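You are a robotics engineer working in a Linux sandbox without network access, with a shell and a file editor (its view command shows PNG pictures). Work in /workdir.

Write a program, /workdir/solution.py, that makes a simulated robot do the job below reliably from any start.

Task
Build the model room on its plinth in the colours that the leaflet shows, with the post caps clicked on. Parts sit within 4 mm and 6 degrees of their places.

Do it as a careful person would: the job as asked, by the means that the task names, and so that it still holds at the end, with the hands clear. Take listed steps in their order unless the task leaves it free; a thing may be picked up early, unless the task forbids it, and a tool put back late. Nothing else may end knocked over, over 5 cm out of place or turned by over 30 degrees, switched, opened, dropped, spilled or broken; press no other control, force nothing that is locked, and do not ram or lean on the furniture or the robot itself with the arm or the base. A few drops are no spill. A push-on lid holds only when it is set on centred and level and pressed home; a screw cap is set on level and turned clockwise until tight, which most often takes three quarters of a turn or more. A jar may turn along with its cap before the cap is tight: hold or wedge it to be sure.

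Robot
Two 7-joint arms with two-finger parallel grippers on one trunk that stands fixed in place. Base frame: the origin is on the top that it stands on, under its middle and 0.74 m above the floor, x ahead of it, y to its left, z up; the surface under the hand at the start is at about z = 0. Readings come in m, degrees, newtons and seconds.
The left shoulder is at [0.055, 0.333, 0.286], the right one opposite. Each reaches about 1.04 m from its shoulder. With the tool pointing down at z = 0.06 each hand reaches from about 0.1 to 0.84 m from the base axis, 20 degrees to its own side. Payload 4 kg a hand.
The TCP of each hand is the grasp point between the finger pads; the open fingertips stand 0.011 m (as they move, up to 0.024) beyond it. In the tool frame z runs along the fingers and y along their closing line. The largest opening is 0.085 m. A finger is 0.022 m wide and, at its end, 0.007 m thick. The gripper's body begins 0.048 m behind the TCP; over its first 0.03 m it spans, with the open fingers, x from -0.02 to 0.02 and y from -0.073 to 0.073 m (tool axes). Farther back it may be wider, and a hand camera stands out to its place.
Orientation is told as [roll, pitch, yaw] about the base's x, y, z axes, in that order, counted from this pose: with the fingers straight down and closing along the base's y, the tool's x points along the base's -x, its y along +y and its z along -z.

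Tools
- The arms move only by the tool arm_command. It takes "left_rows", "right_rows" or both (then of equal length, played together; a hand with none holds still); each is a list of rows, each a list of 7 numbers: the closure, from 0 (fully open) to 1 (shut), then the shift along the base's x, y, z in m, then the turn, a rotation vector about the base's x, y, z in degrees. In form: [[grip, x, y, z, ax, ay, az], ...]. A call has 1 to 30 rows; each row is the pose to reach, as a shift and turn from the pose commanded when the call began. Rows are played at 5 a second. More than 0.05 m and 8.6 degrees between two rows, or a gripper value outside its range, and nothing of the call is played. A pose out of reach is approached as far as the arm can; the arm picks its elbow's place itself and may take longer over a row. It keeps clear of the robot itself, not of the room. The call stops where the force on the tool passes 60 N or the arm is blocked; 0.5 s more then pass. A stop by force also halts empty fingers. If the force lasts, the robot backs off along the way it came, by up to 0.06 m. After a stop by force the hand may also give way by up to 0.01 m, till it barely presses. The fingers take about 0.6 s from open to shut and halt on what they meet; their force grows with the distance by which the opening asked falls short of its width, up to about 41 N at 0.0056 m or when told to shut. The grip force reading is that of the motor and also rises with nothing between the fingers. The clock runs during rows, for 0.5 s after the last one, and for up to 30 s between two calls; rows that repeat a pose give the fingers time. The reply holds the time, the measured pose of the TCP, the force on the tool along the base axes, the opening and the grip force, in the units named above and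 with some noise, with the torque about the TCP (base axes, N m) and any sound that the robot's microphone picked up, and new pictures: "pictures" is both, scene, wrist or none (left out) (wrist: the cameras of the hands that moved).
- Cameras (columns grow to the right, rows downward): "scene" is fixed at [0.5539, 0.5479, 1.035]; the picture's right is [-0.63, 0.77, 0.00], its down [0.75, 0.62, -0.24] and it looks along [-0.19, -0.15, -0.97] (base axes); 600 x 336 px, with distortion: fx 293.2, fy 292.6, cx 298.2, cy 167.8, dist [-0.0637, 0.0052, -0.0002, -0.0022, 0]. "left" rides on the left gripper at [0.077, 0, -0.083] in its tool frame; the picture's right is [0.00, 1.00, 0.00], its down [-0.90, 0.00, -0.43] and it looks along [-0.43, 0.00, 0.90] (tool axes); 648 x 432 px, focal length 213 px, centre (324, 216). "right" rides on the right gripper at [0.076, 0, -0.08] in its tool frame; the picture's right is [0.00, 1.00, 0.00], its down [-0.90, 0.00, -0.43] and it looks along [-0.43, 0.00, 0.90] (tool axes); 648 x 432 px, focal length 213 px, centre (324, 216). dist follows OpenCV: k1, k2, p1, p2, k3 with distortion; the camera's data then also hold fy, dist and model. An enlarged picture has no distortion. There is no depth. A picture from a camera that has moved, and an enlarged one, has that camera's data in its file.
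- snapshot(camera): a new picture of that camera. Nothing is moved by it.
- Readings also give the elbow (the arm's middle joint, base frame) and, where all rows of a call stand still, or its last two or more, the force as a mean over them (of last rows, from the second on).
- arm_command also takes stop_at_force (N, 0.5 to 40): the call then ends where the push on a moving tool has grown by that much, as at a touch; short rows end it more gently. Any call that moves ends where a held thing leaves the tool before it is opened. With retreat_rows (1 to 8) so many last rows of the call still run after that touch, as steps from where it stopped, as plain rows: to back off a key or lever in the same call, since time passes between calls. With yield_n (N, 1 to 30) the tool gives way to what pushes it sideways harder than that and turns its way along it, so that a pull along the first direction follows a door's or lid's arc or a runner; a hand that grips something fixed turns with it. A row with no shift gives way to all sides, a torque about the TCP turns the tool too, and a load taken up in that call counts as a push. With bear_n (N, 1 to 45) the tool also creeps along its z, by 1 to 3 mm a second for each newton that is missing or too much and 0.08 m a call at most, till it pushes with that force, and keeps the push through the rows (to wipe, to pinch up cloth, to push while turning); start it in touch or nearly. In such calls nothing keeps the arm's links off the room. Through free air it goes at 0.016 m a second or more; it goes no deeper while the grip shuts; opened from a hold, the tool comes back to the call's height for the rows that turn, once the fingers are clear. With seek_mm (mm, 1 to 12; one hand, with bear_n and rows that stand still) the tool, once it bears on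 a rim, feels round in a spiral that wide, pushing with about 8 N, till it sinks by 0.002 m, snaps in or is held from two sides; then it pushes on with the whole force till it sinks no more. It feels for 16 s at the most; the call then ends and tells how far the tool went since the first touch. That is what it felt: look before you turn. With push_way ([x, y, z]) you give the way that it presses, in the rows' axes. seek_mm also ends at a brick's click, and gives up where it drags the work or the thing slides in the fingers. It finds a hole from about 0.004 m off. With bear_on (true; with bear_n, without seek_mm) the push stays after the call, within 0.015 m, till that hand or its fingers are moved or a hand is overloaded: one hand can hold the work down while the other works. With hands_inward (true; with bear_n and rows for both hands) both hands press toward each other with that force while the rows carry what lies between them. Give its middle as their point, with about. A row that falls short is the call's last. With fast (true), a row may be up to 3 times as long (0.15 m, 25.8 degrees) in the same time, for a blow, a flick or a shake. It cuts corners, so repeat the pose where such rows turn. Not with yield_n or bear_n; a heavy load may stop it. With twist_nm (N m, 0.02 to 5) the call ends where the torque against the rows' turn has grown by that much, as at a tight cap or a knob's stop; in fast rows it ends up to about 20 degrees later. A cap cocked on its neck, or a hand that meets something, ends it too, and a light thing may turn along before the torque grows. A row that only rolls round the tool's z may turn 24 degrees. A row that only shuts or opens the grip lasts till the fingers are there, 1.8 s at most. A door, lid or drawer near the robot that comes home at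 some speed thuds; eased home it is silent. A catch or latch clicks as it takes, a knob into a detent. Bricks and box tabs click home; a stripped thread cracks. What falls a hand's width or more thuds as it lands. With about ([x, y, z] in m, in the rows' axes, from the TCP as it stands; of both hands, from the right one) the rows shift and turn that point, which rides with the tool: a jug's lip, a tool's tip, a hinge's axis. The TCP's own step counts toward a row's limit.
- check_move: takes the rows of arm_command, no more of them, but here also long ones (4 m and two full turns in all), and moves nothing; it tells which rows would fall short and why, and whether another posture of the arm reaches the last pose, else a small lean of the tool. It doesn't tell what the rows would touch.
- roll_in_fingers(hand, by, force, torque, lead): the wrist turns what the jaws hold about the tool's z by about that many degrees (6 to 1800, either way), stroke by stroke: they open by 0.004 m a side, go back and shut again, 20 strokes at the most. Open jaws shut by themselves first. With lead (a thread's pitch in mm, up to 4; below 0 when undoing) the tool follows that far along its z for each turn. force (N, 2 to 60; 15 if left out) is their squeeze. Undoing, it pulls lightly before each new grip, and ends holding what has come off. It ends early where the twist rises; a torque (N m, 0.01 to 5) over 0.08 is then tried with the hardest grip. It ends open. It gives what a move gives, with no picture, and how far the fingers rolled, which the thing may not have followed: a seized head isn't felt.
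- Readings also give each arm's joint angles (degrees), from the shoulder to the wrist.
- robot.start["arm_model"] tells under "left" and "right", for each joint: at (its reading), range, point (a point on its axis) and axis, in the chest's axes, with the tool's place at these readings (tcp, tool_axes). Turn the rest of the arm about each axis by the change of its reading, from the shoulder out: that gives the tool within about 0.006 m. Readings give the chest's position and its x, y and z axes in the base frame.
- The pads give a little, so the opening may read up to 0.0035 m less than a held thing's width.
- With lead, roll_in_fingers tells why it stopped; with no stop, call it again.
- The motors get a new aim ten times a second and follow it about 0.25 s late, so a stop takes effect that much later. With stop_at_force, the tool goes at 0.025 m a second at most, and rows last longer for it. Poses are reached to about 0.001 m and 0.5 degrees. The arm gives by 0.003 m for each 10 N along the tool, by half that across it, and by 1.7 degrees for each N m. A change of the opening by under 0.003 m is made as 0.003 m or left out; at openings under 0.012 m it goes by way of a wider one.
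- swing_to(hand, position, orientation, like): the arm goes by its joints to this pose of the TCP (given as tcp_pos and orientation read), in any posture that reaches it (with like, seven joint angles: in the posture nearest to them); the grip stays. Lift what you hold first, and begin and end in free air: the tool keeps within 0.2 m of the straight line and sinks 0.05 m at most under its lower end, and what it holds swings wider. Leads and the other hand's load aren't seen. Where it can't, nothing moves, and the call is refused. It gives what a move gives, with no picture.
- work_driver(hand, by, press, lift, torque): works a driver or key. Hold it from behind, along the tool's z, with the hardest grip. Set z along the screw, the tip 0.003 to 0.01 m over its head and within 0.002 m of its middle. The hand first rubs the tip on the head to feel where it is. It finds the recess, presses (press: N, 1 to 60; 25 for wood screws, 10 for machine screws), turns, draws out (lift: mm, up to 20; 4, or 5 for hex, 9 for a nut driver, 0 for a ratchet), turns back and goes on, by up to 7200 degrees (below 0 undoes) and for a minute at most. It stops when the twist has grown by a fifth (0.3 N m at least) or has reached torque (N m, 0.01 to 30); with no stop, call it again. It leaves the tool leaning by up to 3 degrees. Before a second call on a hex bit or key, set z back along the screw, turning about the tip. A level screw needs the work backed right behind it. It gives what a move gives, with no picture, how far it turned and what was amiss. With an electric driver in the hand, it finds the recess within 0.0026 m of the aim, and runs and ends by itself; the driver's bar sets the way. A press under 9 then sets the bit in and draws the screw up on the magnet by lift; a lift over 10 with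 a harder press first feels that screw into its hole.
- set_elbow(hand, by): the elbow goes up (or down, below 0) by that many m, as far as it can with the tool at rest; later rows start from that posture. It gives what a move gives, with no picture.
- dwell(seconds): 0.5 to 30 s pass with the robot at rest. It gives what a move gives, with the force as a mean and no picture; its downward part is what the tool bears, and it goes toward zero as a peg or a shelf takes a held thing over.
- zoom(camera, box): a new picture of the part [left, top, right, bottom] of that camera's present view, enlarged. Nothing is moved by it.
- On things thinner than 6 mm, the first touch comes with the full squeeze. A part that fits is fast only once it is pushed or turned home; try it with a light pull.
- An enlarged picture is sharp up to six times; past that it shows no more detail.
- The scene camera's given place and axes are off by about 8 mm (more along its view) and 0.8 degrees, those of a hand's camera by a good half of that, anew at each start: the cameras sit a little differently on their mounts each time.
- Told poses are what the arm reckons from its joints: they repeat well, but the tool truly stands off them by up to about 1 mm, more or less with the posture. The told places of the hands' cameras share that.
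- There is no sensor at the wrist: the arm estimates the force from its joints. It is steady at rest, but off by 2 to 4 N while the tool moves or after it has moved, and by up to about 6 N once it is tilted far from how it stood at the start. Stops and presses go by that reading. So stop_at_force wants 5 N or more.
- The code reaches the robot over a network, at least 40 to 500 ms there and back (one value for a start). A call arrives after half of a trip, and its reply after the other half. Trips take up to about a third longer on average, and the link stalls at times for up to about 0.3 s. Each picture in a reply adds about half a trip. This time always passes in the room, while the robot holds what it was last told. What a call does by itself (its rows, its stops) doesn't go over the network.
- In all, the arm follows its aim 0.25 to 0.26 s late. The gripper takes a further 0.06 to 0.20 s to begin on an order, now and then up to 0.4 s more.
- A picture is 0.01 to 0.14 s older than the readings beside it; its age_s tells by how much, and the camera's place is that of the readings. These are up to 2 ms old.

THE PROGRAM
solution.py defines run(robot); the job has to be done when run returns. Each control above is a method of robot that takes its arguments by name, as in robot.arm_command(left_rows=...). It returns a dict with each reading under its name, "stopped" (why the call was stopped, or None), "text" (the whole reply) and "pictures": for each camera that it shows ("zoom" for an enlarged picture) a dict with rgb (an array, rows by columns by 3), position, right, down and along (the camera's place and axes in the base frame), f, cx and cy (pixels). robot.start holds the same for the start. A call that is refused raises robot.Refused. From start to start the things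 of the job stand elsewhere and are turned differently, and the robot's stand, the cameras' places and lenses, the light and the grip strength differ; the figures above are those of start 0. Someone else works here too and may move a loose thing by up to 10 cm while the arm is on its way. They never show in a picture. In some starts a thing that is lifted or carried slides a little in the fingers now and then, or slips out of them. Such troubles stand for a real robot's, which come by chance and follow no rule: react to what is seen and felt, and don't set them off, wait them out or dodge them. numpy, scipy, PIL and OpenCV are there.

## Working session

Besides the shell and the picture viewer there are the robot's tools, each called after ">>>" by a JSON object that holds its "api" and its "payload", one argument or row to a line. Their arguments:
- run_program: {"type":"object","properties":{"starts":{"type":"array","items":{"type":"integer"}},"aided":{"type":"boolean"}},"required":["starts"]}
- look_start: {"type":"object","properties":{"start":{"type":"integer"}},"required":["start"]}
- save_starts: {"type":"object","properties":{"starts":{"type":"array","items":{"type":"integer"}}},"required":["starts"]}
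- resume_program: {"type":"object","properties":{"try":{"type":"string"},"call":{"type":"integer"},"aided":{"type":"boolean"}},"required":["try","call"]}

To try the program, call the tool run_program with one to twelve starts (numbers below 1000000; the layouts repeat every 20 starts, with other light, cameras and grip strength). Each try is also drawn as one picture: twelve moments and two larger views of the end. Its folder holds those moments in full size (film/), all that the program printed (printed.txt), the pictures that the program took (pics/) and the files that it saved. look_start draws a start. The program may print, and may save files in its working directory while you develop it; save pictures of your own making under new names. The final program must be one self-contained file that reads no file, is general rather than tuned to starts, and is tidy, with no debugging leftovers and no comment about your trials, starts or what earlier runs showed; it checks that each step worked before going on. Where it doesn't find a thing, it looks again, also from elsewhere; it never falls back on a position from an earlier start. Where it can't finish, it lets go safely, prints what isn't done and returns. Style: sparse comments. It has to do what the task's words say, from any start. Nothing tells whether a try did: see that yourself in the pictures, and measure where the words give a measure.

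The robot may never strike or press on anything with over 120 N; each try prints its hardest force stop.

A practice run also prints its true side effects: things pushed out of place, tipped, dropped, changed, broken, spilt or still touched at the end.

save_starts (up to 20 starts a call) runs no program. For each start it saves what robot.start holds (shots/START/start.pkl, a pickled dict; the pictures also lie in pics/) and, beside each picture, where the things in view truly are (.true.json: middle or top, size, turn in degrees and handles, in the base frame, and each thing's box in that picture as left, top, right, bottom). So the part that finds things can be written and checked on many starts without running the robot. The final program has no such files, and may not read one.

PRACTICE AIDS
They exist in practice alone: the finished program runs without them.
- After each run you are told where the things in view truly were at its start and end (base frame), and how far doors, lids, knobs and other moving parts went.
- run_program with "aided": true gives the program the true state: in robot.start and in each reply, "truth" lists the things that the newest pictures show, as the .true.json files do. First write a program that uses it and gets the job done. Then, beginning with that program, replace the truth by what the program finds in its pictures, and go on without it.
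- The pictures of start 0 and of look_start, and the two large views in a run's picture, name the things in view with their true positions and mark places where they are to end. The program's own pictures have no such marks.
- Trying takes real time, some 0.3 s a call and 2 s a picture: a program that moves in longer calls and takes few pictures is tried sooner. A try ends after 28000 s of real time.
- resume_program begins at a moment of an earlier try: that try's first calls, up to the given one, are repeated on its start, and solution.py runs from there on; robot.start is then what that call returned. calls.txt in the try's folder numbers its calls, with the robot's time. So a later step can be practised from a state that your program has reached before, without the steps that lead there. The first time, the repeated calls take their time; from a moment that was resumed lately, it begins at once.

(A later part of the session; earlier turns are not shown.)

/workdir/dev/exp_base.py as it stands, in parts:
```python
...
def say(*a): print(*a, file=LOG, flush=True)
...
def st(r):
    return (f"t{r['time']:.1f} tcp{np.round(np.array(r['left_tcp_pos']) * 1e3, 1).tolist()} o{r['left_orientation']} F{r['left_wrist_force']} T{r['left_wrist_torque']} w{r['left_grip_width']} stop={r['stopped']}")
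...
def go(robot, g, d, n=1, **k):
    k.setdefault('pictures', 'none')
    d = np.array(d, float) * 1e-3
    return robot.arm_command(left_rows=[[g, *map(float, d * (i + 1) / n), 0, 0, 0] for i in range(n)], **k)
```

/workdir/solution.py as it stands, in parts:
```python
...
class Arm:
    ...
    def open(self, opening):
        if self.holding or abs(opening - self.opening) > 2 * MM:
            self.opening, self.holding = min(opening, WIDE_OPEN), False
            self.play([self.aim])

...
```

```bash
cd /workdir; cat dev/src/p3*
```

```text
# ---------------------------------------------------------------- pictures

def told_pose(picture):
    U, _, V = np.linalg.svd(np.column_stack([picture[k] for k in ('right', 'down', 'along')]))
    return frame(picture['position'], U @ V)


class Camera:
    """A camera, with what has been learnt of its true place and its colour cast."""

    def __init__(self, picture, tool=np.eye(4)):
        self.mount = inv(tool) @ told_pose(picture)
        self.f, self.centre = picture['f'], np.array([picture['cx'], picture['cy']])
        self.size = np.array(picture['rgb'].shape[1::-1])
        self.error, self.balance = np.eye(4), np.ones(3, np.float32)

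    def frame_box(self, tool, points):
        """The part of the picture, at most six times enlarged, that holds the points."""
        q = apply(inv(tool @ self.mount @ self.error), points)
        pixels = np.clip(self.centre + self.f * q[:, :2] / np.maximum(q[:, 2:], 0.01), 0, self.size)
        low, high = pixels.min(0), pixels.max(0)
        size = 6 * np.ceil(np.clip(((high - low) / self.size).max(), 1 / 6, 1) * self.size[0] / 6) * self.size / self.size[0]
        corner = np.clip((low + high - size) / 2, 0, self.size - size).astype(int)
        return [int(v) for v in (*corner, *np.round(corner + size))]


def ramp(v, zero, one):
    return np.clip((v - zero) / (one - zero), 0, 1)


def sample(image, pixels):
    at = pixels.astype(np.float32).reshape(-1, 1, 2)
    parts = [cv2.remap(image, at[i:i + 30000], None, cv2.INTER_LINEAR, borderMode=cv2.BORDER_REPLICATE)
             for i in range(0, len(at), 30000)]
    return np.concatenate(parts or [np.zeros((0, 1) + image.shape[2:])]).reshape(pixels.shape[:-1] + image.shape[2:])


class View:
    def __init__(self, picture, camera, hand=None):
        self.camera, self.hand = camera, hand or Boxes()
        self.told, self.rgb = told_pose(picture), np.asarray(picture['rgb'])
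        self.f = np.array([picture['f'], picture.get('fy', picture['f'])])
        self.centre = np.array([picture['cx'], picture['cy']]) - 0.5
        self.size = np.array(self.rgb.shape[1::-1])
        self.lens = list(picture['dist']) if picture.get('dist') is not None else None
        self.maps, self.heed = {}, None

    @property
    def pose(self):
        return self.told @ self.camera.error

    @property
    def eye(self):
        return self.pose[:3, 3]

    def project(self, points, margin=1):
        """The pixels of the points, and whether they lie in the picture."""
        q = apply(inv(self.pose), points)
        flat = q[..., :2] / np.maximum(q[..., 2:], 1e-3)
        inside = q[..., 2] > 0.02
        if self.lens:
            r2 = (flat ** 2).sum(-1, keepdims=True)
            inside &= r2[..., 0] < 2.5
            flat = flat * (1 + self.lens[0] * r2 + self.lens[1] * r2 ** 2)
        pixels = self.centre + self.f * flat
        return pixels, inside & np.all((pixels >= margin) & (pixels <= self.size - 1 - margin), -1)

    def smooth(self):
        if 'rgb' not in self.maps:
            rgb = cv2.GaussianBlur(self.rgb.astype(np.float32), (0, 0), 0.8) * self.camera.balance
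            red = rgb[..., 0][tint(rgb, 'wood') > 0.5]
            exposure = np.clip(np.percentile(red, 70) / 170, 0.7, 1.3) if len(red) > 5000 else 1
            self.maps['rgb'] = rgb / np.float32(exposure)
        return self.maps['rgb']

    def tint(self, colour):
        """How much each pixel looks like that colour, from 0 to 1."""
        if colour not in self.maps:
            self.maps[colour] = tint(self.smooth(), colour).astype(np.float32)
        return self.maps[colour]

    def ignoring(self, loops):
        """The same view, with the edges along these closed lines taken as explained."""
        view = copy.copy(self)
        view.heed = np.ones(self.rgb.shape[:2], np.float32)
        for loop in loops:
            pixels = np.clip(self.project(loop)[0], -1e4, 1e4)
            cv2.polylines(view.heed, [(16 * pixels).astype(np.int32)], True, 0.0, 2 + int(self.f[0] / 250), shift=4)
        return view

    def cover(self, boxes):
        """The pixels that the boxes cover."""
        mask = np.zeros(self.rgb.shape[:2], np.uint8)
        for corners in boxes.corners():
            pixels = np.clip(self.project(corners)[0], -1e4, 1e4)
            if (apply(inv(self.pose), corners)[:, 2] > 0).all():
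                cv2.fillConvexPoly(mask, cv2.convexHull(pixels.round().astype(np.int32)), 1)
        return mask > 0


# Lowest and highest hue, their tolerance, lowest and highest saturation.
HUES = {'pink': (-12, 12, 9, 0.21, 0.55), 'green': (105, 158, 16, 0.21, 0.6), 'blue': (208, 238, 9, 0.34, 0.8),
        'grey': (205, 235, 12, 0.14, 0.24), 'wood': (24, 40, 4, 0.24, 0.6), 'table': (33.5, 40, 2, 0.2, 0.52),
        'tray': (24, 31.8, 2, 0.3, 0.65)}


def tint(rgb, colour):
    hue, saturation, value = cv2.split(cv2.cvtColor(rgb, cv2.COLOR_RGB2HSV))
    hue = (hue + 60) % 360 - 60

    def band(low, high, soft):
        return ramp(hue, low - soft, low) * ramp(hue, high + soft, high)

    if colour == 'white':
        warmth = (rgb[..., 0] - rgb[..., 2]) / (value + 1)
        pale = ramp(saturation + 0.001 * np.minimum(value, 190), 0.385, 0.305)
        return pale * ramp(value + 600 * np.clip(warmth, -0.1, 0.13), 115, 150)
    if colour in ('gold', 'yellow'):
        rich = ramp(saturation + 0.03 * (hue - 30), 0.68, 0.82) * ramp(value, 30, 55)
        shine = np.maximum(ramp(saturation, 0.3, 0.42), ramp(value, 190, 220) * (colour == 'gold'))
        return rich * shine * band(27 if colour == 'gold' else 40, 60, 5)
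    low, high, soft, faint, strong = HUES[colour]
    return (band(low, high, soft) * ramp(saturation, faint - 0.08, faint) * ramp(saturation, strong + 0.08, strong)
            * ramp(value, 14, 26))


def share_seen(views, colour, points, screens):
    """For each point, the share of the views that see it in which it has the colour."""
    yes, seen = 0, 0
    for view in views:
        pixels, inside = view.project(points)
        clear = inside * sample((~view.cover(screens + view.hand.grown(2 * MM))).astype(np.float32), pixels)
        yes, seen = yes + clear * sample(view.tint(colour), pixels), seen + clear
    return yes / (seen + 0.05)


def balance_on_plinth(views, plinth):
    points = apply(plinth, np.array([p for t in range(-55, 56, 5) for p in ((t, 78, 22), (-78, t, 22))]) * MM)
    seen = [sample(view.rgb, pixels[inside]) for view in views for pixels, inside in [view.project(points)]]
    white = np.median(np.vstack(seen), 0)
    views[0].camera.balance = (white.mean() / white).astype(np.float32)
    for view in views:
        view.maps.clear()


# ---------------------------------------------------------------- fitting a shape to pictures

BLUR = 0.2 * MM  # how much larger or smaller than it is a part may look


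def visible_edges(shape, pose, view, screens):
    """Edge samples in sight: own point, pixel, outward normal, gain per metre of shift, and whether the colour ends."""
    eye = apply(inv(pose), view.eye)
    point, tangent, face1, face2, sort = np.split(shape.edges, [3, 6, 9, 12], 1)
    sort, sight = sort[:, 0], unit(eye - point)
    lit1, lit2 = (sight * face1).sum(1), (sight * face2).sum(1)
    rim = (lit1 > 0) != (lit2 > 0)
    keep = np.where(sort == MARK, lit2 > 0.2, rim | ((sort != SMOOTH) & (np.minimum(lit1, lit2) > (0.03 if shape.kind in PANELS else 0.1))))
    keep &= np.abs((sight * tangent).sum(1)) < 0.95
    keep &= view.project(apply(pose, point), 4)[1]
    point, tangent, sight, sort, rim = point[keep], tangent[keep], sight[keep], sort[keep], rim[keep]
    across = unit(np.cross(tangent, sight))
    outward = np.where((sort == MARK)[:, None], face1[keep], face1[keep] + face2[keep])
    across *= np.where((across * outward).sum(1) < 0, -1, 1)[:, None]
    body, others = shape.boxes.grown(-0.4 * MM), (screens + view.hand.grown(1.5 * MM)).at(inv(pose))
    keep = ~body.hides(eye, point) & ~others.hides(eye, point + 1.5 * MM * sight)
    ends = (sort == MARK) | (rim & (sort != DETAIL) & ~body.hides(eye, point + 1.5 * MM * across, np.inf))
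    point, tangent, across, ends = point[keep], tangent[keep], across[keep], ends[keep]
    pixel, ahead, beside = (view.project(apply(pose, point + 1e-4 * d))[0] for d in (0 * tangent, tangent, across))
    normal = unit((ahead - pixel)[:, ::-1] * (1, -1))
    gain = ((beside - pixel) * normal).sum(1) / 1e-4
    return point, across, pixel, normal * np.sign(gain)[:, None], np.abs(gain), ends


def match_edges(shape, pose, view, screens, reach):
    """For each edge sample in sight, how far off the picture's best edge lies and how good it is."""
    point, across, pixel, normal, gain, ends = visible_edges(shape, pose, view, screens)
    steps = np.arange(-15, 16)
    stride = np.maximum(reach * gain / 11, 0.5)
    line = pixel[:, None] + (stride[:, None] * steps)[..., None] * normal[:, None]
    rgb, like = sample(view.smooth(), line), sample(view.tint(shape.colour), line)
    slope = np.linalg.norm(rgb[:, 2:] - rgb[:, :-2], axis=2)[:, 2:-2] / np.minimum(2 * stride, 3)[:, None]
    slope /= rgb.mean(2)[:, 3:-3] + 60
    inner = (like[:, :-6] + like[:, 1:-5]) / 2
    outer = (like[:, 6:] + like[:, 5:-1]) / 2
    offsets = stride[:, None] * steps[3:-3]
    merit = slope / (slope + 0.08) * np.where(ends[:, None], 0.25 + 0.75 * np.clip(inner - outer, -0.2, 1), 0.5 * np.maximum(inner, outer) + 0.1)
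    if view.heed is not None:
        merit *= np.maximum(sample(view.heed, line[:, 3:-3]), 0.1)
    peak = np.zeros_like(merit, bool)
    peak[:, 1:-1] = (slope[:, 1:-1] >= slope[:, :-2]) & (slope[:, 1:-1] > slope[:, 2:])
    nearness = np.exp(-0.5 * (offsets / np.maximum(0.7 * reach * gain, 1.5)[:, None]) ** 2)
    best = np.clip((merit * peak * nearness).argmax(1), 1, merit.shape[1] - 2)
    rows = np.arange(len(best))
    before, here, after = (slope[rows, best + k] for k in (-1, 0, 1))
    shift = offsets[rows, best] + stride * np.clip(0.5 * (before - after) / (before - 2 * here + after - 1e-9), -0.5, 0.5)
    return point, across, shift / gain, (merit * peak)[rows, best].clip(0), np.hypot(0.25 * MM, 0.5 / gain), ends


def surface(shape, pose, views, screens):
    """The share of the shape, where it is in sight, that has its colour, and how much it looks like metal there."""
    points, likes, lights = apply(pose, shape.skin[::1 if shape is CAP else 3] * 0.9), [], []
    for view in views:
        pixels, inside = view.project(points)
        pixels = pixels[inside & ~(screens + view.hand).hides(view.eye, points)]
        likes.append(sample(view.tint(shape.colour), pixels))
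        lights.append(sample(view.smooth(), pixels)[:, 1])
    likes, lights = np.concatenate(likes), np.concatenate(lights)
    dim, usual, bright = np.percentile(np.r_[lights[likes > 0.8], 128], (8, 50, 92))
    return likes.sum() / (len(likes) + 2), ramp(1 - dim / bright, 0.1, 0.3) * (0.5 + 0.5 * ramp(usual, 122, 104))


def cap_faces(pose, views, screens):
    """Over 1 where the underside shows the bore; under 1 where it does not, or where the top shows a hole."""
    votes = []
    for view in views:
        side = np.sign((view.eye - pose[:3, 3]) @ pose[:3, 2])
        rings = apply(pose, np.array([[r * bearing(a) + 8 * side * Z for a in range(0, 360, 20)] for r in (2, 3.3, 7.5, 9)]) * MM)
        pixels, inside = view.project(rings)
        hidden = (screens + view.hand).hides(view.eye, rings.reshape(-1, 3))
        if inside.all() and not hidden.any() and angle(view.eye - pose[:3, 3], side * pose[:3, 2]) < 68:
            light = sample(view.smooth(), pixels)[..., 1] + 1
            middle = np.percentile(light[:2], 15) / np.percentile(light[2:], 30)
            votes.append(1 - 0.5 * ramp(middle, 0.6, 0.35) if side > 0 else 0.7 + 0.5 * ramp(middle, 0.85, 0.6))
    return np.mean(votes) if votes else 1.0


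def twist(T):
    return np.r_[T[:3, 3], np.radians(rotvec(T[:3, :3]))]


def untwist(v):
    return frame(v[:3], Rotation.from_rotvec(v[3:]).as_matrix())


def leeway(shift, degrees):
    """How far a pose may be off, along and about its own axes."""
    return np.r_[np.broadcast_to(shift, 3) * MM, np.radians(np.broadcast_to(degrees, 3))]


class Fit:
    """A shape's pose as the edges in the views show it; with a camera, that camera's error is found as well."""

    def __init__(self, shape, guess, views, spread, screens=None, reach=(10, 7, 5, 3, 2, 1.2, 1.2), camera=None, pivot=0 * Z):
        self.shape, self.pose, screens = shape, guess, screens or Boxes()
        prior = np.eye(13)
        prior[:3, 3:6] = np.cross(np.eye(3), pivot).T
        prior /= np.r_[spread, leeway(6, 0.8) if camera else np.full(6, 1e-7), BLUR][:, None]
        prior = prior.T @ prior
        for r in reach:
            found = [match_edges(shape, self.pose, view, screens, r * MM) for view in views]
            point, across, shift, merit, noise, ends = map(np.concatenate, zip(*found))
            J = np.c_[across, np.cross(point, across), np.zeros((len(point), 6)), ends]
            if camera:
                J[:, 6:12] = np.vstack([self.camera_rows(view, *f[:2]) for view, f in zip(views, found)])
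            off = np.r_[twist(inv(guess) @ self.pose), twist(camera.error) if camera else np.zeros(6), 0]
            step = np.zeros(13)
            for scale in (1, 0.6, 0.35, 0.25):
                miss = (shift - J @ step) / np.maximum(scale * r * MM, 1.3 * noise)
                weight = merit * np.where(ends, 1, 0.5) / (1 + miss ** 2) ** 2 / (4 * noise ** 2 + (0.5 * r * MM) ** 2)
                step = np.linalg.solve(J.T @ (J * weight[:, None]) + prior, J.T @ (weight * shift) - prior @ off)
            self.pose = self.pose @ untwist(step[:6])
            if camera:
                camera.error = camera.error @ untwist(step[6:12])
        hit = ramp(merit, 0.04, 0.25) * np.exp(-0.5 * ((shift - J @ step) / (2 * noise)) ** 2)
        self.count = int(ends.sum())
        self.score = hit[ends].sum() / (self.count + 5)
        self.match = self.score + 0.3 * hit[~ends].sum() / ((~ends).sum() + 5)
        fill, metal = surface(shape, self.pose, views, screens)
        self.quality = self.match * ramp(fill, 0.15, 0.6)
        if shape is CAP:
            self.quality *= metal * cap_faces(self.pose, views, screens)

    def camera_rows(self, view, point, across):
        T = inv(view.pose) @ self.pose
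        q, g = apply(T, point), across @ T[:3, :3].T
        return -np.hstack([g, np.cross(q, g)])


# ---------------------------------------------------------------- finding the plinth

def plinth_pattern(yaw, cell):
    ticks = np.arange(-0.145, 0.1451, cell / 2)
    x, y = np.moveaxis(np.stack(np.meshgrid(ticks, ticks, indexing='ij'), -1) @ turn(Z, yaw)[:2, :2] / MM, -1, 0)
    white = (np.maximum(abs(x), abs(y)) < 95) & (np.maximum(abs(x - 13), abs(y + 13)) > 74)
    for sx, sy in SOCKETS:
        white &= np.maximum(abs(x - sx), abs(y - sy)) > 7
    near = np.maximum(abs(x), abs(y)) < 112
    pattern = cv2.GaussianBlur(white.astype(np.float32), (0, 0), 1.5)[::2, ::2]
    return pattern, near[::2, ::2].astype(np.float32)


def plinth_guesses(view, cell=0.005):
    """Poses where the view shows a white border round a wooden floor, with how well, best first."""
    xs, ys = np.arange(-0.1, 0.9, cell), np.arange(-1.0, 1.0, cell)
    grid = np.stack(np.meshgrid(xs, ys, [DECK], indexing='ij'), -1)[:, :, 0]
    pixels, inside = view.project(grid)
    seen = (inside & ~view.hand.hides(view.eye, grid.reshape(-1, 3)).reshape(inside.shape)).astype(np.float32)
    rgb = sample(view.smooth(), pixels) + 10
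    pale = (rgb.min(-1) / rgb.max(-1) * ramp(rgb.min(-1), 50, 130)).astype(np.float32) * seen
    best, best_yaw = 0, 0
    for yaw in range(0, 360, 6):
        pattern, near = plinth_pattern(yaw, cell)
        n, p, pp, a, aa, ap = (cv2.filter2D(image, -1, kernel * near, borderType=cv2.BORDER_CONSTANT) for image, kernel in (
            (seen, 1), (seen, pattern), (seen, pattern ** 2), (pale, 1), (pale ** 2, 1), (pale, pattern)))
        n = np.maximum(n, 1)
        match = (ap - a * p / n) / np.sqrt((np.maximum(aa - a * a / n, 0) + 0.002 * n) * (np.maximum(pp - p * p / n, 0) + 1))
        match *= np.sqrt(n / near.sum())
        best, best_yaw = np.maximum(best, match), np.where(match > best, yaw, best_yaw)
    peaks = np.argwhere((best == ndimage.maximum_filter(best, 21)) & (best > 0.4))
    return sorted(((float(best[i, j]), frame((xs[i], ys[j], 0), turn(Z, best_yaw[i, j]))) for i, j in peaks), key=lambda g: -g[0])


# ---------------------------------------------------------------- finding the parts

VOXEL = 4 * MM


class Hull:
    """For each colour, how far the views agree that a cell over the table has it."""

    def __init__(self, views, colours, centre, radius, known):
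        ticks = [np.arange(c - radius, c + radius, VOXEL) for c in centre[:2]] + [np.arange(VOXEL / 2, 0.18, VOXEL)]
        self.grid = np.stack(np.meshgrid(*ticks, indexing='ij'), -1).astype(np.float32)
        self.seen = np.zeros(self.grid.shape[:3], np.float32)
        self.yes = {colour: self.seen.copy() for colour in colours}
        for view in views:
            T = inv(view.pose).astype(np.float32)
            q = self.grid.reshape(len(self.grid), -1, 3) @ T[:3, :3].T + T[:3, 3]
            pixels = (view.centre + view.f * q[..., :2] / np.maximum(q[..., 2:], 1e-4)).astype(np.float32)
            clear = ~view.cover(view.hand.grown(3 * MM) + known.grown(1.5 * MM))
            for total, image in [(self.seen, np.float32(1))] + [(self.yes[c], view.tint(c)) for c in colours]:
                total += cv2.remap(clear * image, pixels, None, cv2.INTER_LINEAR).reshape(total.shape)

    def cells(self, colour):
        lead = self.yes[colour] - 0.8 * (self.seen - self.yes[colour])
        return self.grid[(lead > 0.9) & (lead > 0.72 * ndimage.maximum_filter(lead, 9))].astype(float)

    def bars(self):
        """Middles and directions of white bars as long as a post or a rail, best first."""
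        share = ndimage.gaussian_filter((self.yes['white'] / (self.seen + 0.5)) ** 2, 0.6)
        bulk = ndimage.uniform_filter(share, (13, 13, 5))
        index = np.argwhere((share > 0.3) & (share - bulk > 0.1) & (share > 0.8 * ndimage.maximum_filter(share, 3)))
        share = np.pad(share, 26)
        strides = np.array(share.strides) // share.itemsize
        start, best, best_way = (index + 26) @ strides, np.zeros(len(index)), np.zeros((len(index), 3))

        def mean(offsets, power=1.0):
            steps = np.round(offsets / VOXEL).astype(int) @ strides
            return np.mean([share.flat[start + k] ** power for k in steps], 0) ** (1 / power)

        for tilt in range(0, 91, 10):
            for yaw in np.linspace(0, 360, max(1, int(40 * np.sin(np.radians(tilt)))), endpoint=False):
                u, v, way = (turn(Z, yaw) @ turn(Y, tilt)).T
                line = np.linspace(-0.052, 0.052, 9)[:, None] * way
                flank = np.maximum(*(mean(np.vstack([line[::2] + 0.024 * w, line[::2] - 0.024 * w])) for w in (u, v)))
                merit = mean(line, 0.5) - flank - 0.3 * mean(np.outer((-0.088, -0.076, 0.076, 0.088), way))
                best_way[merit > best], best = way, np.maximum(merit, best)
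        found, points = [], self.grid[tuple(index.T)].astype(float)
        while len(found) < 12 and best.max(initial=0) > 0.12:
            middle, way = points[best.argmax()], best_way[best.argmax()]
            found.append((middle, way))
            along = np.clip((points - middle) @ way, -0.065, 0.065)
            best[np.linalg.norm(points - middle - along[:, None] * way, axis=1) < 0.022] = 0
        return found


def clusters(points, link):
    if not len(points):
        return []
    index = np.round((points - points.min(0)) / VOXEL).astype(int)
    filled = np.zeros(index.max(0) + 1, bool)
    filled[tuple(index.T)] = True
    labels = ndimage.label(ndimage.maximum_filter(filled, link), np.ones((3, 3, 3)))[0][tuple(index.T)]
    return sorted((points[labels == k] for k in np.unique(labels)), key=len, reverse=True)


def main_axes(points):
    return np.linalg.svd(points - points.mean(0), full_matrices=False)[2]


def bar_guesses(shape, middle, way):
    if shape is RAIL:
        R = axes(np.cross(Z, way), np.cross(way, np.cross(Z, way)))
        return [frame(middle, R @ turn(X, roll)) for roll in (0, 90)] if abs(way[2]) < 0.8 else []
    if abs(way[2]) > 0.9:
        return [frame(np.r_[middle[:2], 0.09], turn(Z, yaw)) for yaw in (0, 30, 60)]
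    return [frame(middle, axes(np.cross(Z, way), sign * way)) for sign in (1, -1)]


def panel_guesses(shape, cloud):
    along, across, _ = main_axes(cloud)
    if not 0.07 < np.ptp(cloud @ along) < 0.19:
        return []
    guesses, level = [], unit(along * (1, 1, 0))
    for x, z in ((level, Z), (along, across), (along, -across), (level, np.cross(Z, level))):
        R = axes(np.cross(z, x), z)
        low, middle, high = np.percentile(cloud @ R, (2, 50, 98), axis=0)
        upright = z[2] > 0.5
        if z[2] > -0.5:
            height = high[2] - shape.size[2] / 2 if upright else (low[2] + high[2]) / 2
            guesses.append(frame(R @ ((low[0] + high[0]) / 2, middle[1], height), R))
    return guesses


def cap_guesses(middle):
    leaning = [turn(bearing(a), tilt) for tilt, step in ((30, 90), (90, 60), (145, 90), (180, 360)) for a in range(0, 360, step)]
    return [frame(middle, R) for R in [np.eye(3)] + leaning]


def candidates(hull, shapes):
    """For each thing that may be one of these parts, the shapes and poses that it may have."""
    found = []
    white = [shape for shape in shapes if shape.colour == 'white']
    if white:
        found += [[(shape, T) for shape in white for T in bar_guesses(shape, *bar)] for bar in hull.bars()]
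    for shape in shapes:
        if shape is CAP:
            clouds = [c for c in clusters(hull.cells('gold'), 1) if len(c) > 8 and np.ptp(c[:, :2], axis=0).max() < 0.07]
            found += [[(CAP, frame(np.maximum(c.mean(0), (-9, -9, 0.009))))] for c in clouds[:12]]
        elif shape not in white:
            clouds = [c for c in clusters(hull.cells(shape.colour), 3)[:4] if len(c) > 30]
            found += [[(shape, T) for T in panel_guesses(shape, c)] for c in clouds]
    return [guesses for guesses in found if guesses]


def best_fit(guesses, views, screens, spread=leeway(12, 15)):
    return max((Fit(shape, T, views, spread, screens) for shape, T in guesses), key=lambda fit: fit.quality)
```

```bash
cd /workdir; cat dev/exp_base.py; cat dev/sm.sh; sed -n 55,80p runs/025_start45/moves.txt | cut -c1-170; echo; grep -n "^\[3[89]" runs/025_start14/moves.txt | tail -22 | cut -c1-170; ls runs/025_start15; ls runs/025_start15/pics; tail -5 runs/025_start15/calls.txt | cut -c1-200
```

```text
import numpy as np
LOG = open('log.txt', 'w')
def say(*a): print(*a, file=LOG, flush=True)
def tr(r, name, p):
    ts = [t for t in r.get('truth', []) if t['name'] == name]
    if not ts: return name + ' none'
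    t = min(ts, key=lambda t: np.linalg.norm(np.array(t['centre'])[:2] - np.array(p)[:2]))
    return f"{name[-6:]} {np.round(np.array(t['centre']) * 1e3).astype(int).tolist()} y{t['yaw']:.0f} t{t['tilt']}"
def st(r):
    return (f"t{r['time']:.1f} tcp{np.round(np.array(r['left_tcp_pos']) * 1e3, 1).tolist()} o{r['left_orientation']} F{r['left_wrist_force']} T{r['left_wrist_torque']} w{r['left_grip_width']} stop={r['stopped']}")
def extra(r):
    return {a: b for a, b in r.items() if not a.startswith(('left', 'right', 'chest')) and a not in ('time', 'text', 'pictures', 'truth', 'stopped')}
def go(robot, g, d, n=1, **k):
    k.setdefault('pictures', 'none')
    d = np.array(d, float) * 1e-3
    return robot.arm_command(left_rows=[[g, *map(float, d * (i + 1) / n), 0, 0, 0] for i in range(n)], **k)
#!/bin/bash
# sm.sh RUNPREFIX : troubles and scores
for d in /workdir/runs/$1*; do echo "## $(basename $d) calls $(wc -l < $d/calls.txt) insp $(grep -c 'inspect ->' $d/log.txt) sweeps $(grep -c 'sweep ->' $d/log.txt) minhold $(grep -o 'measure_hold -> [a-z]*/[a-z]* q[0-9.]*' $d/log.txt | awk '{k=substr($3,1,4); q=substr($4,2); if(!(k in m)||q<m[k])m[k]=q} END{for(k in m)printf "%s%s ",k,m[k]}')"
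grep -h "!!\|SCORE\|-> False\|NONE\|Error\|put_aside ->\|set_down ->\|hand_over ->\|\] *drag" $d/log.txt | cut -c1-${2:-150}; done
[79] arm l  (299.1,615.9,295.5) F (0.9,-0.3,0.3) w 0.0581  
[80] arm r  (360.4,-329.2,329.6) F (-0.8,-2.4,-0.5) w 0.0853  
[81] arm l  (299.6,616.1,295.8) F (0.8,-0.2,0.1) w 0.0672  
[82] arm l  (299.6,615.4,326.2) F (0.5,-0.2,0.3) w 0.0672  
[83] arm l  (299.8,617.5,326.3) F (0.8,0.1,0.5) w 0.0672  
[84] arm r  (360.4,-329.5,329.6) F (0.1,-1.9,-1.1) w 0.0853  
[85] arm l  (300.0,617.6,326.1) F (0.6,0.1,0.4) w 0.0759  
[86] arm l  (299.9,617.5,356.4) F (0.3,0.0,0.5) w 0.0759  
[87] arm l  (300.4,619.0,357.8) F (1.1,0.1,1.2) w 0.0759  
[88] arm r  (360.4,-329.6,329.6) F (0.0,-1.9,-1.0) w 0.0853  
[89] arm l  (299.9,618.7,356.8) F (0.7,0.2,1.9) w 0.0853  
[90] arm l  (299.6,618.4,386.5) F (0.8,-0.3,1.1) w 0.0853  
[91] arm l  (301.0,618.7,387.6) F (0.8,-0.3,0.6) w 0.0853  
[92] arm r  (359.6,-330.9,330.8) F (-0.6,-1.8,-1.6) w 0.0853  
[93] arm l  (300.8,618.7,387.7) F (0.9,-0.2,0.7) w 0.0853  
[94] arm l  (300.8,618.7,387.7) F (0.8,-0.1,0.6) w 0.0853  
[95] arm l  (300.8,618.7,387.6) F (0.8,-0.3,0.6) w 0.0853  
[96] arm r  (359.6,-329.9,330.8) F (-0.5,-2.0,-1.6) w 0.0853  
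[97] arm l  (300.8,618.7,387.7) F (0.8,-0.2,0.6) w 0.0853  
[98] arm l  (300.8,618.7,387.7) F (0.8,-0.1,0.6) w 0.0853  
[99] arm l  (301.1,620.2,388.9) F (0.4,0.7,0.0) w 0.0853  
[100] arm l  (338.6,318.8,204.8) F (1.3,-0.5,0.1) w 0.0853  
[101] set l hand=left by=0.10490052680222339 (338.6,318.9,204.8) F (0.7,-0.4,1.1) w 0.0853  
[103] arm l  (338.2,318.7,205.1) F (1.2,-0.5,0.1) w 0.0853  
[105] arm l  (337.7,318.7,205.0) F (1.3,0.0,0.8) w 0.0853  
[107] arm r  (360.2,-329.7,329.9) F (-0.2,-2.1,-1.4) w 0.0853  

22:[38] arm l  (320.5,304.9,167.0) F (0.1,0.0,-0.4) w 0.022  
262:[380] arm l stop=9 (325.1,379.7,146.5) F (-0.3,0.2,-0.2) w 0.006  
263:[381] arm l stop=9 (324.9,379.7,142.7) F (1.0,0.3,-0.1) w 0.006  
264:[382] arm l stop=9 (325.7,379.6,140.7) F (0.5,0.0,5.5) w 0.006  
265:[383] arm l  (325.7,379.7,140.9) F (0.9,0.0,-0.7) w 0.0148  
266:[384] arm l  (325.0,379.7,183.5) F (-0.5,-0.4,-1.5) w 0.0148  
267:[385] arm l  (396.8,372.1,204.2) F (-0.6,0.5,-0.9) w 0.0148  
268:[386] set l hand=left by=0.08574519048219875 (396.9,372.7,204.2) F (1.1,0.4,-0.8) w 0.0148  
269:[388] arm l  (396.8,372.9,204.7) F (0.6,0.5,-0.8) w 0.0148  
270:[390] arm l  (397.0,372.9,204.7) F (-0.3,0.2,0.2) w 0.0148  
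271:[392] arm l  (360.3,603.9,205.2) F (-0.9,0.3,-1.3) w 0.0148  
272:[393] arm r  (359.6,-330.4,330.3) F (0.7,-1.0,1.9) w 0.0852  
273:[394] arm l  (360.4,604.1,205.4) F (-0.7,0.3,-1.5) w 0.024  
274:[395] arm l  (360.1,603.9,235.3) F (0.3,0.1,-0.4) w 0.024  
275:[396] arm l  (360.0,607.6,235.6) F (-0.2,-0.6,-0.4) w 0.024  
276:[397] arm r  (359.9,-329.3,330.4) F (2.1,-1.1,1.9) w 0.0852  
277:[398] arm l  (360.0,607.6,235.7) F (-0.2,-0.6,-0.3) w 0.0328  
278:[399] arm l  (360.8,607.8,266.1) F (0.0,0.6,-1.1) w 0.0328  
calls.txt
film
film.png
log.txt
moves.txt
pics
printed.txt
solution.py
000_left.json
000_left.png
000_right.json
000_right.png
000_scene.json
000_scene.png
004_left.json
004_left.png
007_zoom.json
007_zoom.png
009_zoom.json
009_zoom.png
012_zoom.json
012_zoom.png
014_zoom.json
014_zoom.png
017_left.json
017_left.png
019_left.json
019_left.png
021_left.json
021_left.png
024_left.json
024_left.png
026_left.json
026_left.png
028_left.json
028_left.png
031_left.json
031_left.png
21 38.6 s snapshot
22 40.8 s arm_command
23 40.8 s snapshot
24 42.7 s arm_command
25 42.8 s snapshot
```

```bash
cd /workdir; grep -n "^\[6[0-9]\]\|^\[7[0-3]\]" runs/025_start45/moves.txt | cut -c1-170; sed -n 58,72p runs/025_start45/calls.txt; cat runs/025_start15/calls.txt | tail -8; cat runs/025_start15/moves.txt | tail -5; cat runs/025_start15/printed.txt; ls -la runs/025_start15/ runs/025_start15/pics | tail -32 | head -14
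```

```text
39:[60] arm l  (337.7,319.8,202.8) F (0.2,-0.6,1.9) w 0.0313  
40:[62] arm l  (337.8,319.9,203.3) F (0.5,0.8,-0.2) w 0.0313  
41:[64] arm l  (338.3,320.0,204.3) F (0.3,0.0,1.1) w 0.0313  
42:[65] set l hand=left by=0.07186809495562019 (337.9,320.0,204.1) F (0.2,-0.9,1.3) w 0.0313  
43:[67] arm l  (300.8,597.5,204.7) F (0.5,-0.3,-0.3) w 0.0313  
44:[68] arm r  (359.3,-329.5,329.7) F (-0.7,-2.0,-0.5) w 0.0853  
45:[69] arm l  (300.8,597.2,204.8) F (0.5,-0.3,-0.3) w 0.04  
46:[70] arm l  (300.6,597.0,235.5) F (1.2,0.2,-0.2) w 0.04  
47:[71] arm l  (301.6,606.2,235.7) F (1.9,-0.2,0.4) w 0.04  
48:[72] arm r  (359.3,-329.4,329.7) F (-0.7,-2.0,-0.6) w 0.0853  
49:[73] arm l  (301.6,606.4,235.5) F (1.8,-0.2,0.3) w 0.0491  
58 179.8 s arm_command
59 181.3 s arm_command
60 183.3 s arm_command
61 183.7 s zoom
62 188.4 s arm_command
63 188.8 s zoom
64 193.5 s arm_command
65 196.5 s set_elbow
66 196.8 s zoom
67 200.6 s arm_command
68 201.7 s arm_command
69 203.0 s arm_command
70 204.2 s arm_command
71 205.6 s arm_command
72 206.7 s arm_command
18 36.5 s arm_command
19 36.6 s snapshot
20 38.5 s arm_command
21 38.6 s snapshot
22 40.8 s arm_command
23 40.8 s snapshot
24 42.7 s arm_command
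25 42.8 s snapshot
[16] arm l  (303.5,273.9,259.7) F (1.2,-2.6,-0.2) w 0.0853  
[18] arm l  (399.4,360.2,259.5) F (-0.7,-2.4,1.2) w 0.0853  
[20] arm l  (290.0,427.2,260.1) F (1.0,-1.5,1.7) w 0.0853  
[22] arm l  (316.2,553.7,259.5) F (-2.2,-1.8,0.7) w 0.0853  
[24] arm l  (189.0,544.0,260.0) F (2.7,0.0,1.2) w 0.0853  
drwxr-xr-x 2 agent agent   4096 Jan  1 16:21 .
drwxr-xr-x 4 agent agent   4096 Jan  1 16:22 ..
-rw-r--r-- 1 agent agent    191 Jan  1  1970 000_left.json
-rw-r--r-- 1 agent agent 419177 Jan  1  1970 000_left.png
-rw-r--r-- 1 agent agent    194 Jan  1  1970 000_right.json
-rw-r--r-- 1 agent agent 445478 Jan  1  1970 000_right.png
-rw-r--r-- 1 agent agent    275 Jan  1  1970 000_scene.json
-rw-r--r-- 1 agent agent 272404 Jan  1  1970 000_scene.png
-rw-r--r-- 1 agent agent    197 Jan  1  1970 004_left.json
-rw-r--r-- 1 agent agent 409591 Jan  1  1970 004_left.png
-rw-r--r-- 1 agent agent    198 Jan  1  1970 007_zoom.json
-rw-r--r-- 1 agent agent 413572 Jan  1  1970 007_zoom.png
-rw-r--r-- 1 agent agent    203 Jan  1  1970 009_zoom.json
-rw-r--r-- 1 agent agent 397395 Jan  1  1970 009_zoom.png
```

```bash
cd /workdir; cp solution.py dev/sol_025.py; cat dev/exp_base.py > solution.py; cat >> solution.py <<'E'
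import pickle
def run(robot):
    r = robot.start
    say(st(r)); say(r['left_joint angles'], r['left_elbow'])
    say(r['arm_model']['left'])
    pickle.dump({k: v for k, v in r.items() if k != 'pictures'}, open('st.pkl', 'wb'))
E
```

```text
(no output)
```

>>> {"api": "resume_program", "payload": {
  "try": "025_start45",
  "call": 67
}}

```text
start 45: the program ran to its end; ended at 201 s after 0 calls; force stops 0; side effects: none; picture: runs/026_start45/film.png
truly, at the start (base frame, m): model plinth middle [0.307, 0.333, 0.011], turned -178.0 degrees; grooved post middle [0.283, 0.544, 0.085], turned 85.0 degrees; grooved post middle [0.288, 0.598, 0.085], turned 85.0 degrees; grooved post middle [0.292, 0.652, 0.085], turned 85.0 degrees; green dado panel middle [0.365, 0.119, 0.029], turned 122.0 degrees; blue dado panel middle [0.403, 0.142, 0.029], turned 122.0 degrees; dado rail middle [0.402, 0.589, 0.015], turned 85.0 degrees; dado rail middle [0.447, 0.585, 0.015], turned 85.0 degrees; yellow window wall middle [0.253, 0.05, 0.042], turned 122.0 degrees; pink clock wall middle [0.328, 0.096, 0.042], turned 122.0 degrees; post cap middle [0.343, 0.537, 0.017], turned 85.0 degrees; post cap middle [0.348, 0.593, 0.017], turned 85.0 degrees; post cap middle [0.352, 0.649, 0.017], turned 85.0 degrees; folded teal t-shirt middle [0.12, 0.725, 0.031], turned 91.0 degrees; grey window wall middle [0.29, 0.073, 0.042], turned 122.0 degrees; roller sleeve middle [0.125, 0.925, 0.051], turned 90.0 degrees
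truly, at the end (base frame, m): model plinth middle [0.338, 0.319, 0.011], turned -178.0 degrees; grooved post middle [0.412, 0.249, 0.08], turned -88.0 degrees; grooved post middle [0.288, 0.598, 0.085], turned 85.0 degrees; grooved post middle [0.292, 0.652, 0.085], turned 85.0 degrees; green dado panel middle [0.365, 0.119, 0.029], turned 122.0 degrees; blue dado panel middle [0.403, 0.142, 0.029], turned 122.0 degrees; dado rail middle [0.402, 0.589, 0.015], turned 85.0 degrees; dado rail middle [0.447, 0.585, 0.015], turned 85.0 degrees; yellow window wall middle [0.253, 0.05, 0.042], turned 122.0 degrees; pink clock wall middle [0.328, 0.096, 0.042], turned 122.0 degrees; post cap middle [0.343, 0.537, 0.017], turned 85.0 degrees; post cap middle [0.347, 0.593, 0.017], turned 85.0 degrees; post cap middle [0.352, 0.649, 0.017], turned 85.0 degrees; post rack middle [0.362, 0.592, 0.014], turned 85.0 degrees; folded teal t-shirt middle [0.12, 0.725, 0.031], turned 91.0 degrees; folded teal t-shirt middle [0.11, 0.721, 0.01], turned 89.0 degrees
```

```bash
cd /workdir; cat runs/026_start45/log.txt | cut -c1-1800; grep -n "^\[6[5-7]\]\|^\[5[0-9]\]" runs/025_start45/log.txt | cut -c1-200
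```

```text
t200.6 tcp[300.8, 597.4, 204.8] o[0.4, -0.1, -20.2] F[0.5, -0.3, -0.3] T[0.18, -0.01, -0.13] w0.0313 stop=None
[-175.3, -41.5, -89.7, 109.7, -43.4, 75.3, -60.9] [0.342, 0.295, 0.597]
{'at': [-59.6, 25.16, 19.05, 84.1, -8.36, 72.13, -100.45], 'range': [[-175.0, 175.0], [-126.0, 126.0], [-175.0, 175.0], [2.0, 145.0], [-175.0, 175.0], [-117.0, 117.0], [-175.0, 175.0]], 'point': [[0.06, 0.33, -0.1283], [0.0554, 0.3327, 0.0], [0.0951, 0.4131, 0.1905], [0.1465, 0.4888, 0.38], [0.1887, 0.6825, 0.3152], [0.2071, 0.7816, 0.2827], [0.2072, 0.7816, 0.1152]], 'axis': [[0.0, 0.0, -1.0], [-0.8626, 0.506, 0.0], [0.2151, 0.3667, 0.9051], [-0.9648, 0.2235, 0.1387], [0.1727, 0.936, -0.3067], [-0.9834, 0.1816, 0.0004], [-0.0004, 0.0001, -1.0]], 'slides': [False, False, False, False, False, False, False], 'tcp': [0.2072, 0.7816, -0.0268], 'tool_axes': [[-1.0, 0.0002, 0.0004], [0.0002, 1.0, 0.0001], [-0.0004, 0.0001, -1.0]]}
14:[50]  measure_hold -> post/whi q0.92 s0.76 n182 (413.1,248.5,122.8)y91.6t0.2 true(413,249,123)y-88t0 hold(0.9,0.5,44.1)(-0.2,-0.1,0.0)
15:[55]   measure_hold -> post/whi q0.88 s0.71 n135 (412.4,253.5,103.0)y91.7t0.3 true(412,254,103)y-88t0 hold(0.9,0.2,44.1)(-0.2,-0.1,0.0)
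16:[57]  plant -> True tcp(411.6,251.8,128.8) seat(412.5,250.3,129.3) () true(412,250,85)y-88t1
17:[66]  find_in_place -> off(-0.1,-0.1,0.6)t0.2 seat(412.4,249.1,85.1) true(412,249,85)y-88t0
18:[66]  measure_pegs -> (-72.1,72.0)
19:[66] do =========== post 2 t=196 cpu=45
20:[67]   !! inspect Trouble('the left hand did not get where it was sent')
```

```bash
cd /workdir; cat dev/exp_base.py > solution.py; cat >> solution.py <<'E'
def J(r): say(st(r)[:120], r['left_joint angles'], r['left_elbow'])
def run(robot):
    r = robot.start
    J(r)
    r = go(robot, 0.63, (0, 0, 125), 4); J(r)
    p = np.array(r['left_tcp_pos']); s = np.array([0.06, 0.33, 0])
    az = np.degrees(np.arctan2(*(p - s)[1::-1]))
    q = s + 0.305 * np.array([np.cos(np.radians(az)), np.sin(np.radians(az)), 0]) + (0, 0, 0.33)
    r = go(robot, 0.63, (q - p) * 1e3, 3); J(r)
    like = [-az, 0, 0, 100, 0, 80, -115]
    try:
        r = robot.swing_to(hand='left', position=[float(v) for v in q], orientation=r['left_orientation'], like=[float(v) for v in like]); J(r); say(r['text'][:600])
    except robot.Refused as e:
        say('refused', e)
    r = go(robot, 0.63, (50, 50, -100), 4); J(r)
E
```

```text
(no output)
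```

>>> {"api": "resume_program", "payload": {
  "try": "025_start45",
  "call": 67
}}

```text
start 45: the program ran to its end; ended at 212 s after 4 calls; force stops 0; side effects: none; picture: runs/027_start45/film.png
truly, at the start (base frame, m): model plinth middle [0.307, 0.333, 0.011], turned -178.0 degrees; grooved post middle [0.283, 0.544, 0.085], turned 85.0 degrees; grooved post middle [0.288, 0.598, 0.085], turned 85.0 degrees; grooved post middle [0.292, 0.652, 0.085], turned 85.0 degrees; green dado panel middle [0.365, 0.119, 0.029], turned 122.0 degrees; blue dado panel middle [0.403, 0.142, 0.029], turned 122.0 degrees; dado rail middle [0.402, 0.589, 0.015], turned 85.0 degrees; dado rail middle [0.447, 0.585, 0.015], turned 85.0 degrees; yellow window wall middle [0.253, 0.05, 0.042], turned 122.0 degrees; pink clock wall middle [0.328, 0.096, 0.042], turned 122.0 degrees; post cap middle [0.343, 0.537, 0.017], turned 85.0 degrees; post cap middle [0.348, 0.593, 0.017], turned 85.0 degrees; post cap middle [0.352, 0.649, 0.017], turned 85.0 degrees; folded teal t-shirt middle [0.12, 0.725, 0.031], turned 91.0 degrees; grey window wall middle [0.29, 0.073, 0.042], turned 122.0 degrees; roller sleeve middle [0.125, 0.925, 0.051], turned 90.0 degrees
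truly, at the end (base frame, m): model plinth middle [0.338, 0.319, 0.011], turned -178.0 degrees; grooved post middle [0.412, 0.249, 0.08], turned -88.0 degrees; grooved post middle [0.288, 0.598, 0.085], turned 85.0 degrees; grooved post middle [0.292, 0.652, 0.085], turned 85.0 degrees; green dado panel middle [0.365, 0.119, 0.029], turned 122.0 degrees; blue dado panel middle [0.403, 0.142, 0.029], turned 122.0 degrees; dado rail middle [0.402, 0.589, 0.015], turned 85.0 degrees; dado rail middle [0.447, 0.585, 0.015], turned 85.0 degrees; yellow window wall middle [0.253, 0.05, 0.042], turned 122.0 degrees; pink clock wall middle [0.328, 0.096, 0.042], turned 122.0 degrees; post cap middle [0.343, 0.537, 0.017], turned 85.0 degrees; post cap middle [0.347, 0.593, 0.017], turned 85.0 degrees; post rack middle [0.362, 0.592, 0.014], turned 85.0 degrees; folded teal t-shirt middle [0.12, 0.725, 0.031], turned 91.0 degrees; folded teal t-shirt middle [0.11, 0.721, 0.01], turned 89.0 degrees; dose collar middle [0.23, -0.255, 0.007], turned 90.0 degrees
```

```bash
cd /workdir; cat runs/027_start45/log.txt | cut -c1-600
```

```text
t200.6 tcp[300.8, 597.4, 204.8] o[0.4, -0.1, -20.2] F[0.5, -0.3, -0.3] T[0.18, -0.01, -0.13] w0.0313 stop=None [-175.3, -41.5, -89.7, 109.7, -43.4, 75.3, -60.9] [0.342, 0.295, 0.597]
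t202.3 tcp[300.4, 597.0, 330.1] o[0.5, -0.1, -20.2] F[0.1, -0.3, 0.7] T[0.1, -0.05, -0.17] w0.0313 stop=None [-170.7, -34.3, -80.4, 93.6, -34.0, 92.0, -69.1] [0.2971, 0.2801, 0.6301]
t203.8 tcp[264.3, 556.0, 329.6] o[0.5, -0.2, -20.2] F[0.7, -0.8, -0.1] T[0.14, 0.1, -0.16] w0.0313 stop=None [-158.9, -31.8, -69.8, 101.7, -30.0, 90.0, -67.6] [0.268, 0.239, 0.64]
t209.8 tcp[264.1, 556.5, 330.0] o[0.6, 0.0, -20.0] F[0.6, 0.5, 0.5] T[-0.08, 0.03, -0.05] w0.0313 stop=None [-53.7, -0.5, -5.6, 102.9, 0.1, 77.1, -111.9] [0.053, 0.3299, 0.707]
time: 209.8
left_tcp_pos: [0.2641, 0.5565, 0.33]
left_orientation: [0.6, 0.0, -20.0]
left_wrist_force: [0.6, 0.5, 0.5]
left_wrist_torque: [-0.08, 0.03, -0.05]
left_grip_width: 0.0313
left_grip_force: 0.0
left_joint angles: [-53.7, -0.5, -5.6, 102.9, 0.1, 77.1, -111.9]
left_elbow: [0.053, 0.3299, 0.707]
right_tcp_pos: [0.3594, -0.3296, 0.3297]
right_orientation: [-0.1, -0.1, -60.0]
right_wrist_force: [-0.8, -2.1, -0.6]
right_wrist_torque: [0.21, -0.13, 0.01]
right_grip_width: 0.0853
right_grip_force: 0.1
right_joint angles: [20.7, -1.7, 20.2, 104.0, 0.8, 77.6, 119.2]
right_elbow: [0.0521, -0.33
t211.6 tcp[314.1, 606.8, 229.7] o[0.5, 0.0, -20.0] F[0.7, -1.0, 0.6] T[0.11, 0.02, -0.11] w0.0313 stop=None [-51.4, 13.9, -4.8, 105.7, 1.6, 59.9, -114.0] [0.1191, 0.4119, 0.6939]
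```

```bash
cd /workdir; python3 dev/build.py >/dev/null; sed -n 1,200p dev/data.py | head -90; cat dev/build.py; free -g; nproc
```

```text
import sys,glob,pickle,json,time
sys.path.insert(0,'/workdir/dev')
from lib import *
import lib
RUNS=sorted(glob.glob('/workdir/runs/01[123]_start*'))
class FakeRobot:
    pass
def readpic(f):
    p=json.load(open(f[:-4]+'.json')); p['rgb']=cv2.imread(f)[...,::-1].copy(); return p
def load(run):
    m=pickle.load(open(run+'/meta.pkl','rb'))
    st=m['start']; st['pictures']={k:readpic(f'{run}/pics/000_{k}.png') for k in ('left','right','scene')}
    r=FakeRobot(); r.start=st; link=Link(r); arms={s:Arm(link,s) for s in ('left','right')}
    fs=sorted(glob.glob(run+'/pics/*.png'))[3:]
    views=[]; truth={}
    for s,f in zip(m['shots'],fs):
        a=arms[s['side']]; p=dict(s['pic']); p['rgb']=cv2.imread(f)[...,::-1].copy()
        v=View(p,a.camera,(finger_boxes(s['width'])+palm_boxes(s['width'])).at(s['tool'])); v.tag=s['tag']; v.tool=s['tool']; views.append(v)
        for t in s['truth'] or []:
            if 'centre' in t: truth[(t['name'],tuple(np.round(np.array(t['centre'])/.01)))]=t
    tr=[]
    for t in truth.values():
        if not any(u['name']==t['name'] and np.linalg.norm(np.subtract(u['centre'],t['centre']))<.006 for u in tr): tr.append(t)
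    return dict(start=st,arms=arms,arm=a,views=views,truth=tr,name=run.split('start')[-1])
NAMES={'model plinth':PLINTH,'grooved post':POST,'green dado panel':GREEN,'blue dado panel':BLUE,'dado rail':RAIL,'yellow window wall':YELLOW,'pink clock wall':PINK,'post cap':CAP,'grey window wall':GREY}
def true_pose(t):
    c=np.array(t['centre'],float); sh=NAMES[t['name']]
    if sh is PLINTH: c[2]-=.011
    if sh is POST: c[2]+=.005
    R=turn(Z,t['yaw'])
    if sh is RAIL and t['tilt']>80: R=R@turn(X,90)
    return frame(c,R)
def draw(view,items,screens=None,scale=1,im=None):
    im=cv2.resize(view.rgb[...,::-1],None,fx=scale,fy=scale,interpolation=cv2.INTER_CUBIC) if im is None else im
    for sh,pose in items:
        _,_,px,_,_,ends=visible_edges(sh,pose,view,screens or Boxes())
        for p,e in zip(px,ends):
            cv2.circle(im,tuple(int(v) for v in ((p+.5)*scale-.5)*16),12,(0,0,255) if e else (255,128,0),-1,cv2.LINE_AA,4)
    return im
def tile(ims,cols,out='/workdir/dev/a.png'):
    ims=list(ims)
    while len(ims)%cols: ims.append(np.zeros_like(ims[0]))
    cv2.imwrite(out,np.vstack([np.hstack(ims[i:i+cols]) for i in range(0,len(ims),cols)]))
def scatter(sets,xr,yr,xs,ys,W=700,H=480):
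    im=np.full((H,W,3),255,np.uint8)
    fx=lambda x:((x-xr[0])/(xr[1]-xr[0])*W); fy=lambda y:(H-(y-yr[0])/(yr[1]-yr[0])*H)
    for x in np.arange(xr[0],xr[1],xs): cv2.line(im,(int(fx(x)),0),(int(fx(x)),H),(220,220,220)); cv2.putText(im,f'{x:g}',(int(fx(x))+2,H-3),0,.4,(0,0,0))
    for y in np.arange(yr[0],yr[1],ys): cv2.line(im,(0,int(fy(y))),(W,int(fy(y))),(220,220,220)); cv2.putText(im,f'{y:.2g}',(2,int(fy(y))-2),0,.4,(0,0,0))
    for x,y,c in sets:
        u,v=fx(x).astype(int),fy(y).astype(int); k=(u>=0)&(u<W)&(v>=0)&(v<H); im[v[k],u[k]]=c
    return im
def prepared(run):
    d=load(run); cam=d['arm'].camera
    cam.error,cam.balance,d['plinth']=pickle.load(open('/workdir/dev/cal.pkl','rb'))[d['name']]
    return d
def err(sh,pose,d):
    ts=[t for t in d['truth'] if NAMES.get(t['name']) is sh]
    if not ts: return 999,0,None
    t=min(ts,key=lambda t:np.linalg.norm(true_pose(t)[:3,3]-pose[:3,3])); T=true_pose(t)
    a=min(gap(pose@F,T)[1] for F in sh.flips) if (t['tilt']<2 or t['tilt']==90) and sh is not CAP else abs(angle(pose[:3,2],Z)-t['tilt'])
    return gap(pose,T)[0]*1e3,a,t
def run_views(run):
    """call number -> View, for a run made with the debug hooks."""
    d = f'/workdir/runs/{run}'
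    meta = pickle.load(open(d + '/meta.pkl', 'rb'))
    fs = sorted((f for f in glob.glob(d + '/pics/*.png') if '/000_' not in f), key=lambda f: int(f.split('/')[-1].split('_')[0]))
    out = {}
    for m, f in zip(meta, fs):
        p = readpic(f); cam = Camera(p); cam.error, cam.balance = m['error'], m['balance']
        v = View(p, cam, (finger_boxes(m['width']) + palm_boxes(m['width'])).at(m['tool'])); v.m = m; out[m['n']] = v
    return out
import sys,glob
src=''.join(open(f).read() for f in sorted(glob.glob('/workdir/dev/src/p*.py')))
open('/workdir/dev/lib.py','w').write(src)
for a in sys.argv[1:]: src+='\n\n'+open(f'/workdir/dev/{a}.py').read()
open('/workdir/solution.py','w').write(src)
compile(src,'solution.py','exec'); print(len(src.split('\n')),'lines')
               total        used        free      shared  buff/cache   available
Mem:               3           0           3           0           0           3
Swap:              0           0           0
2
```

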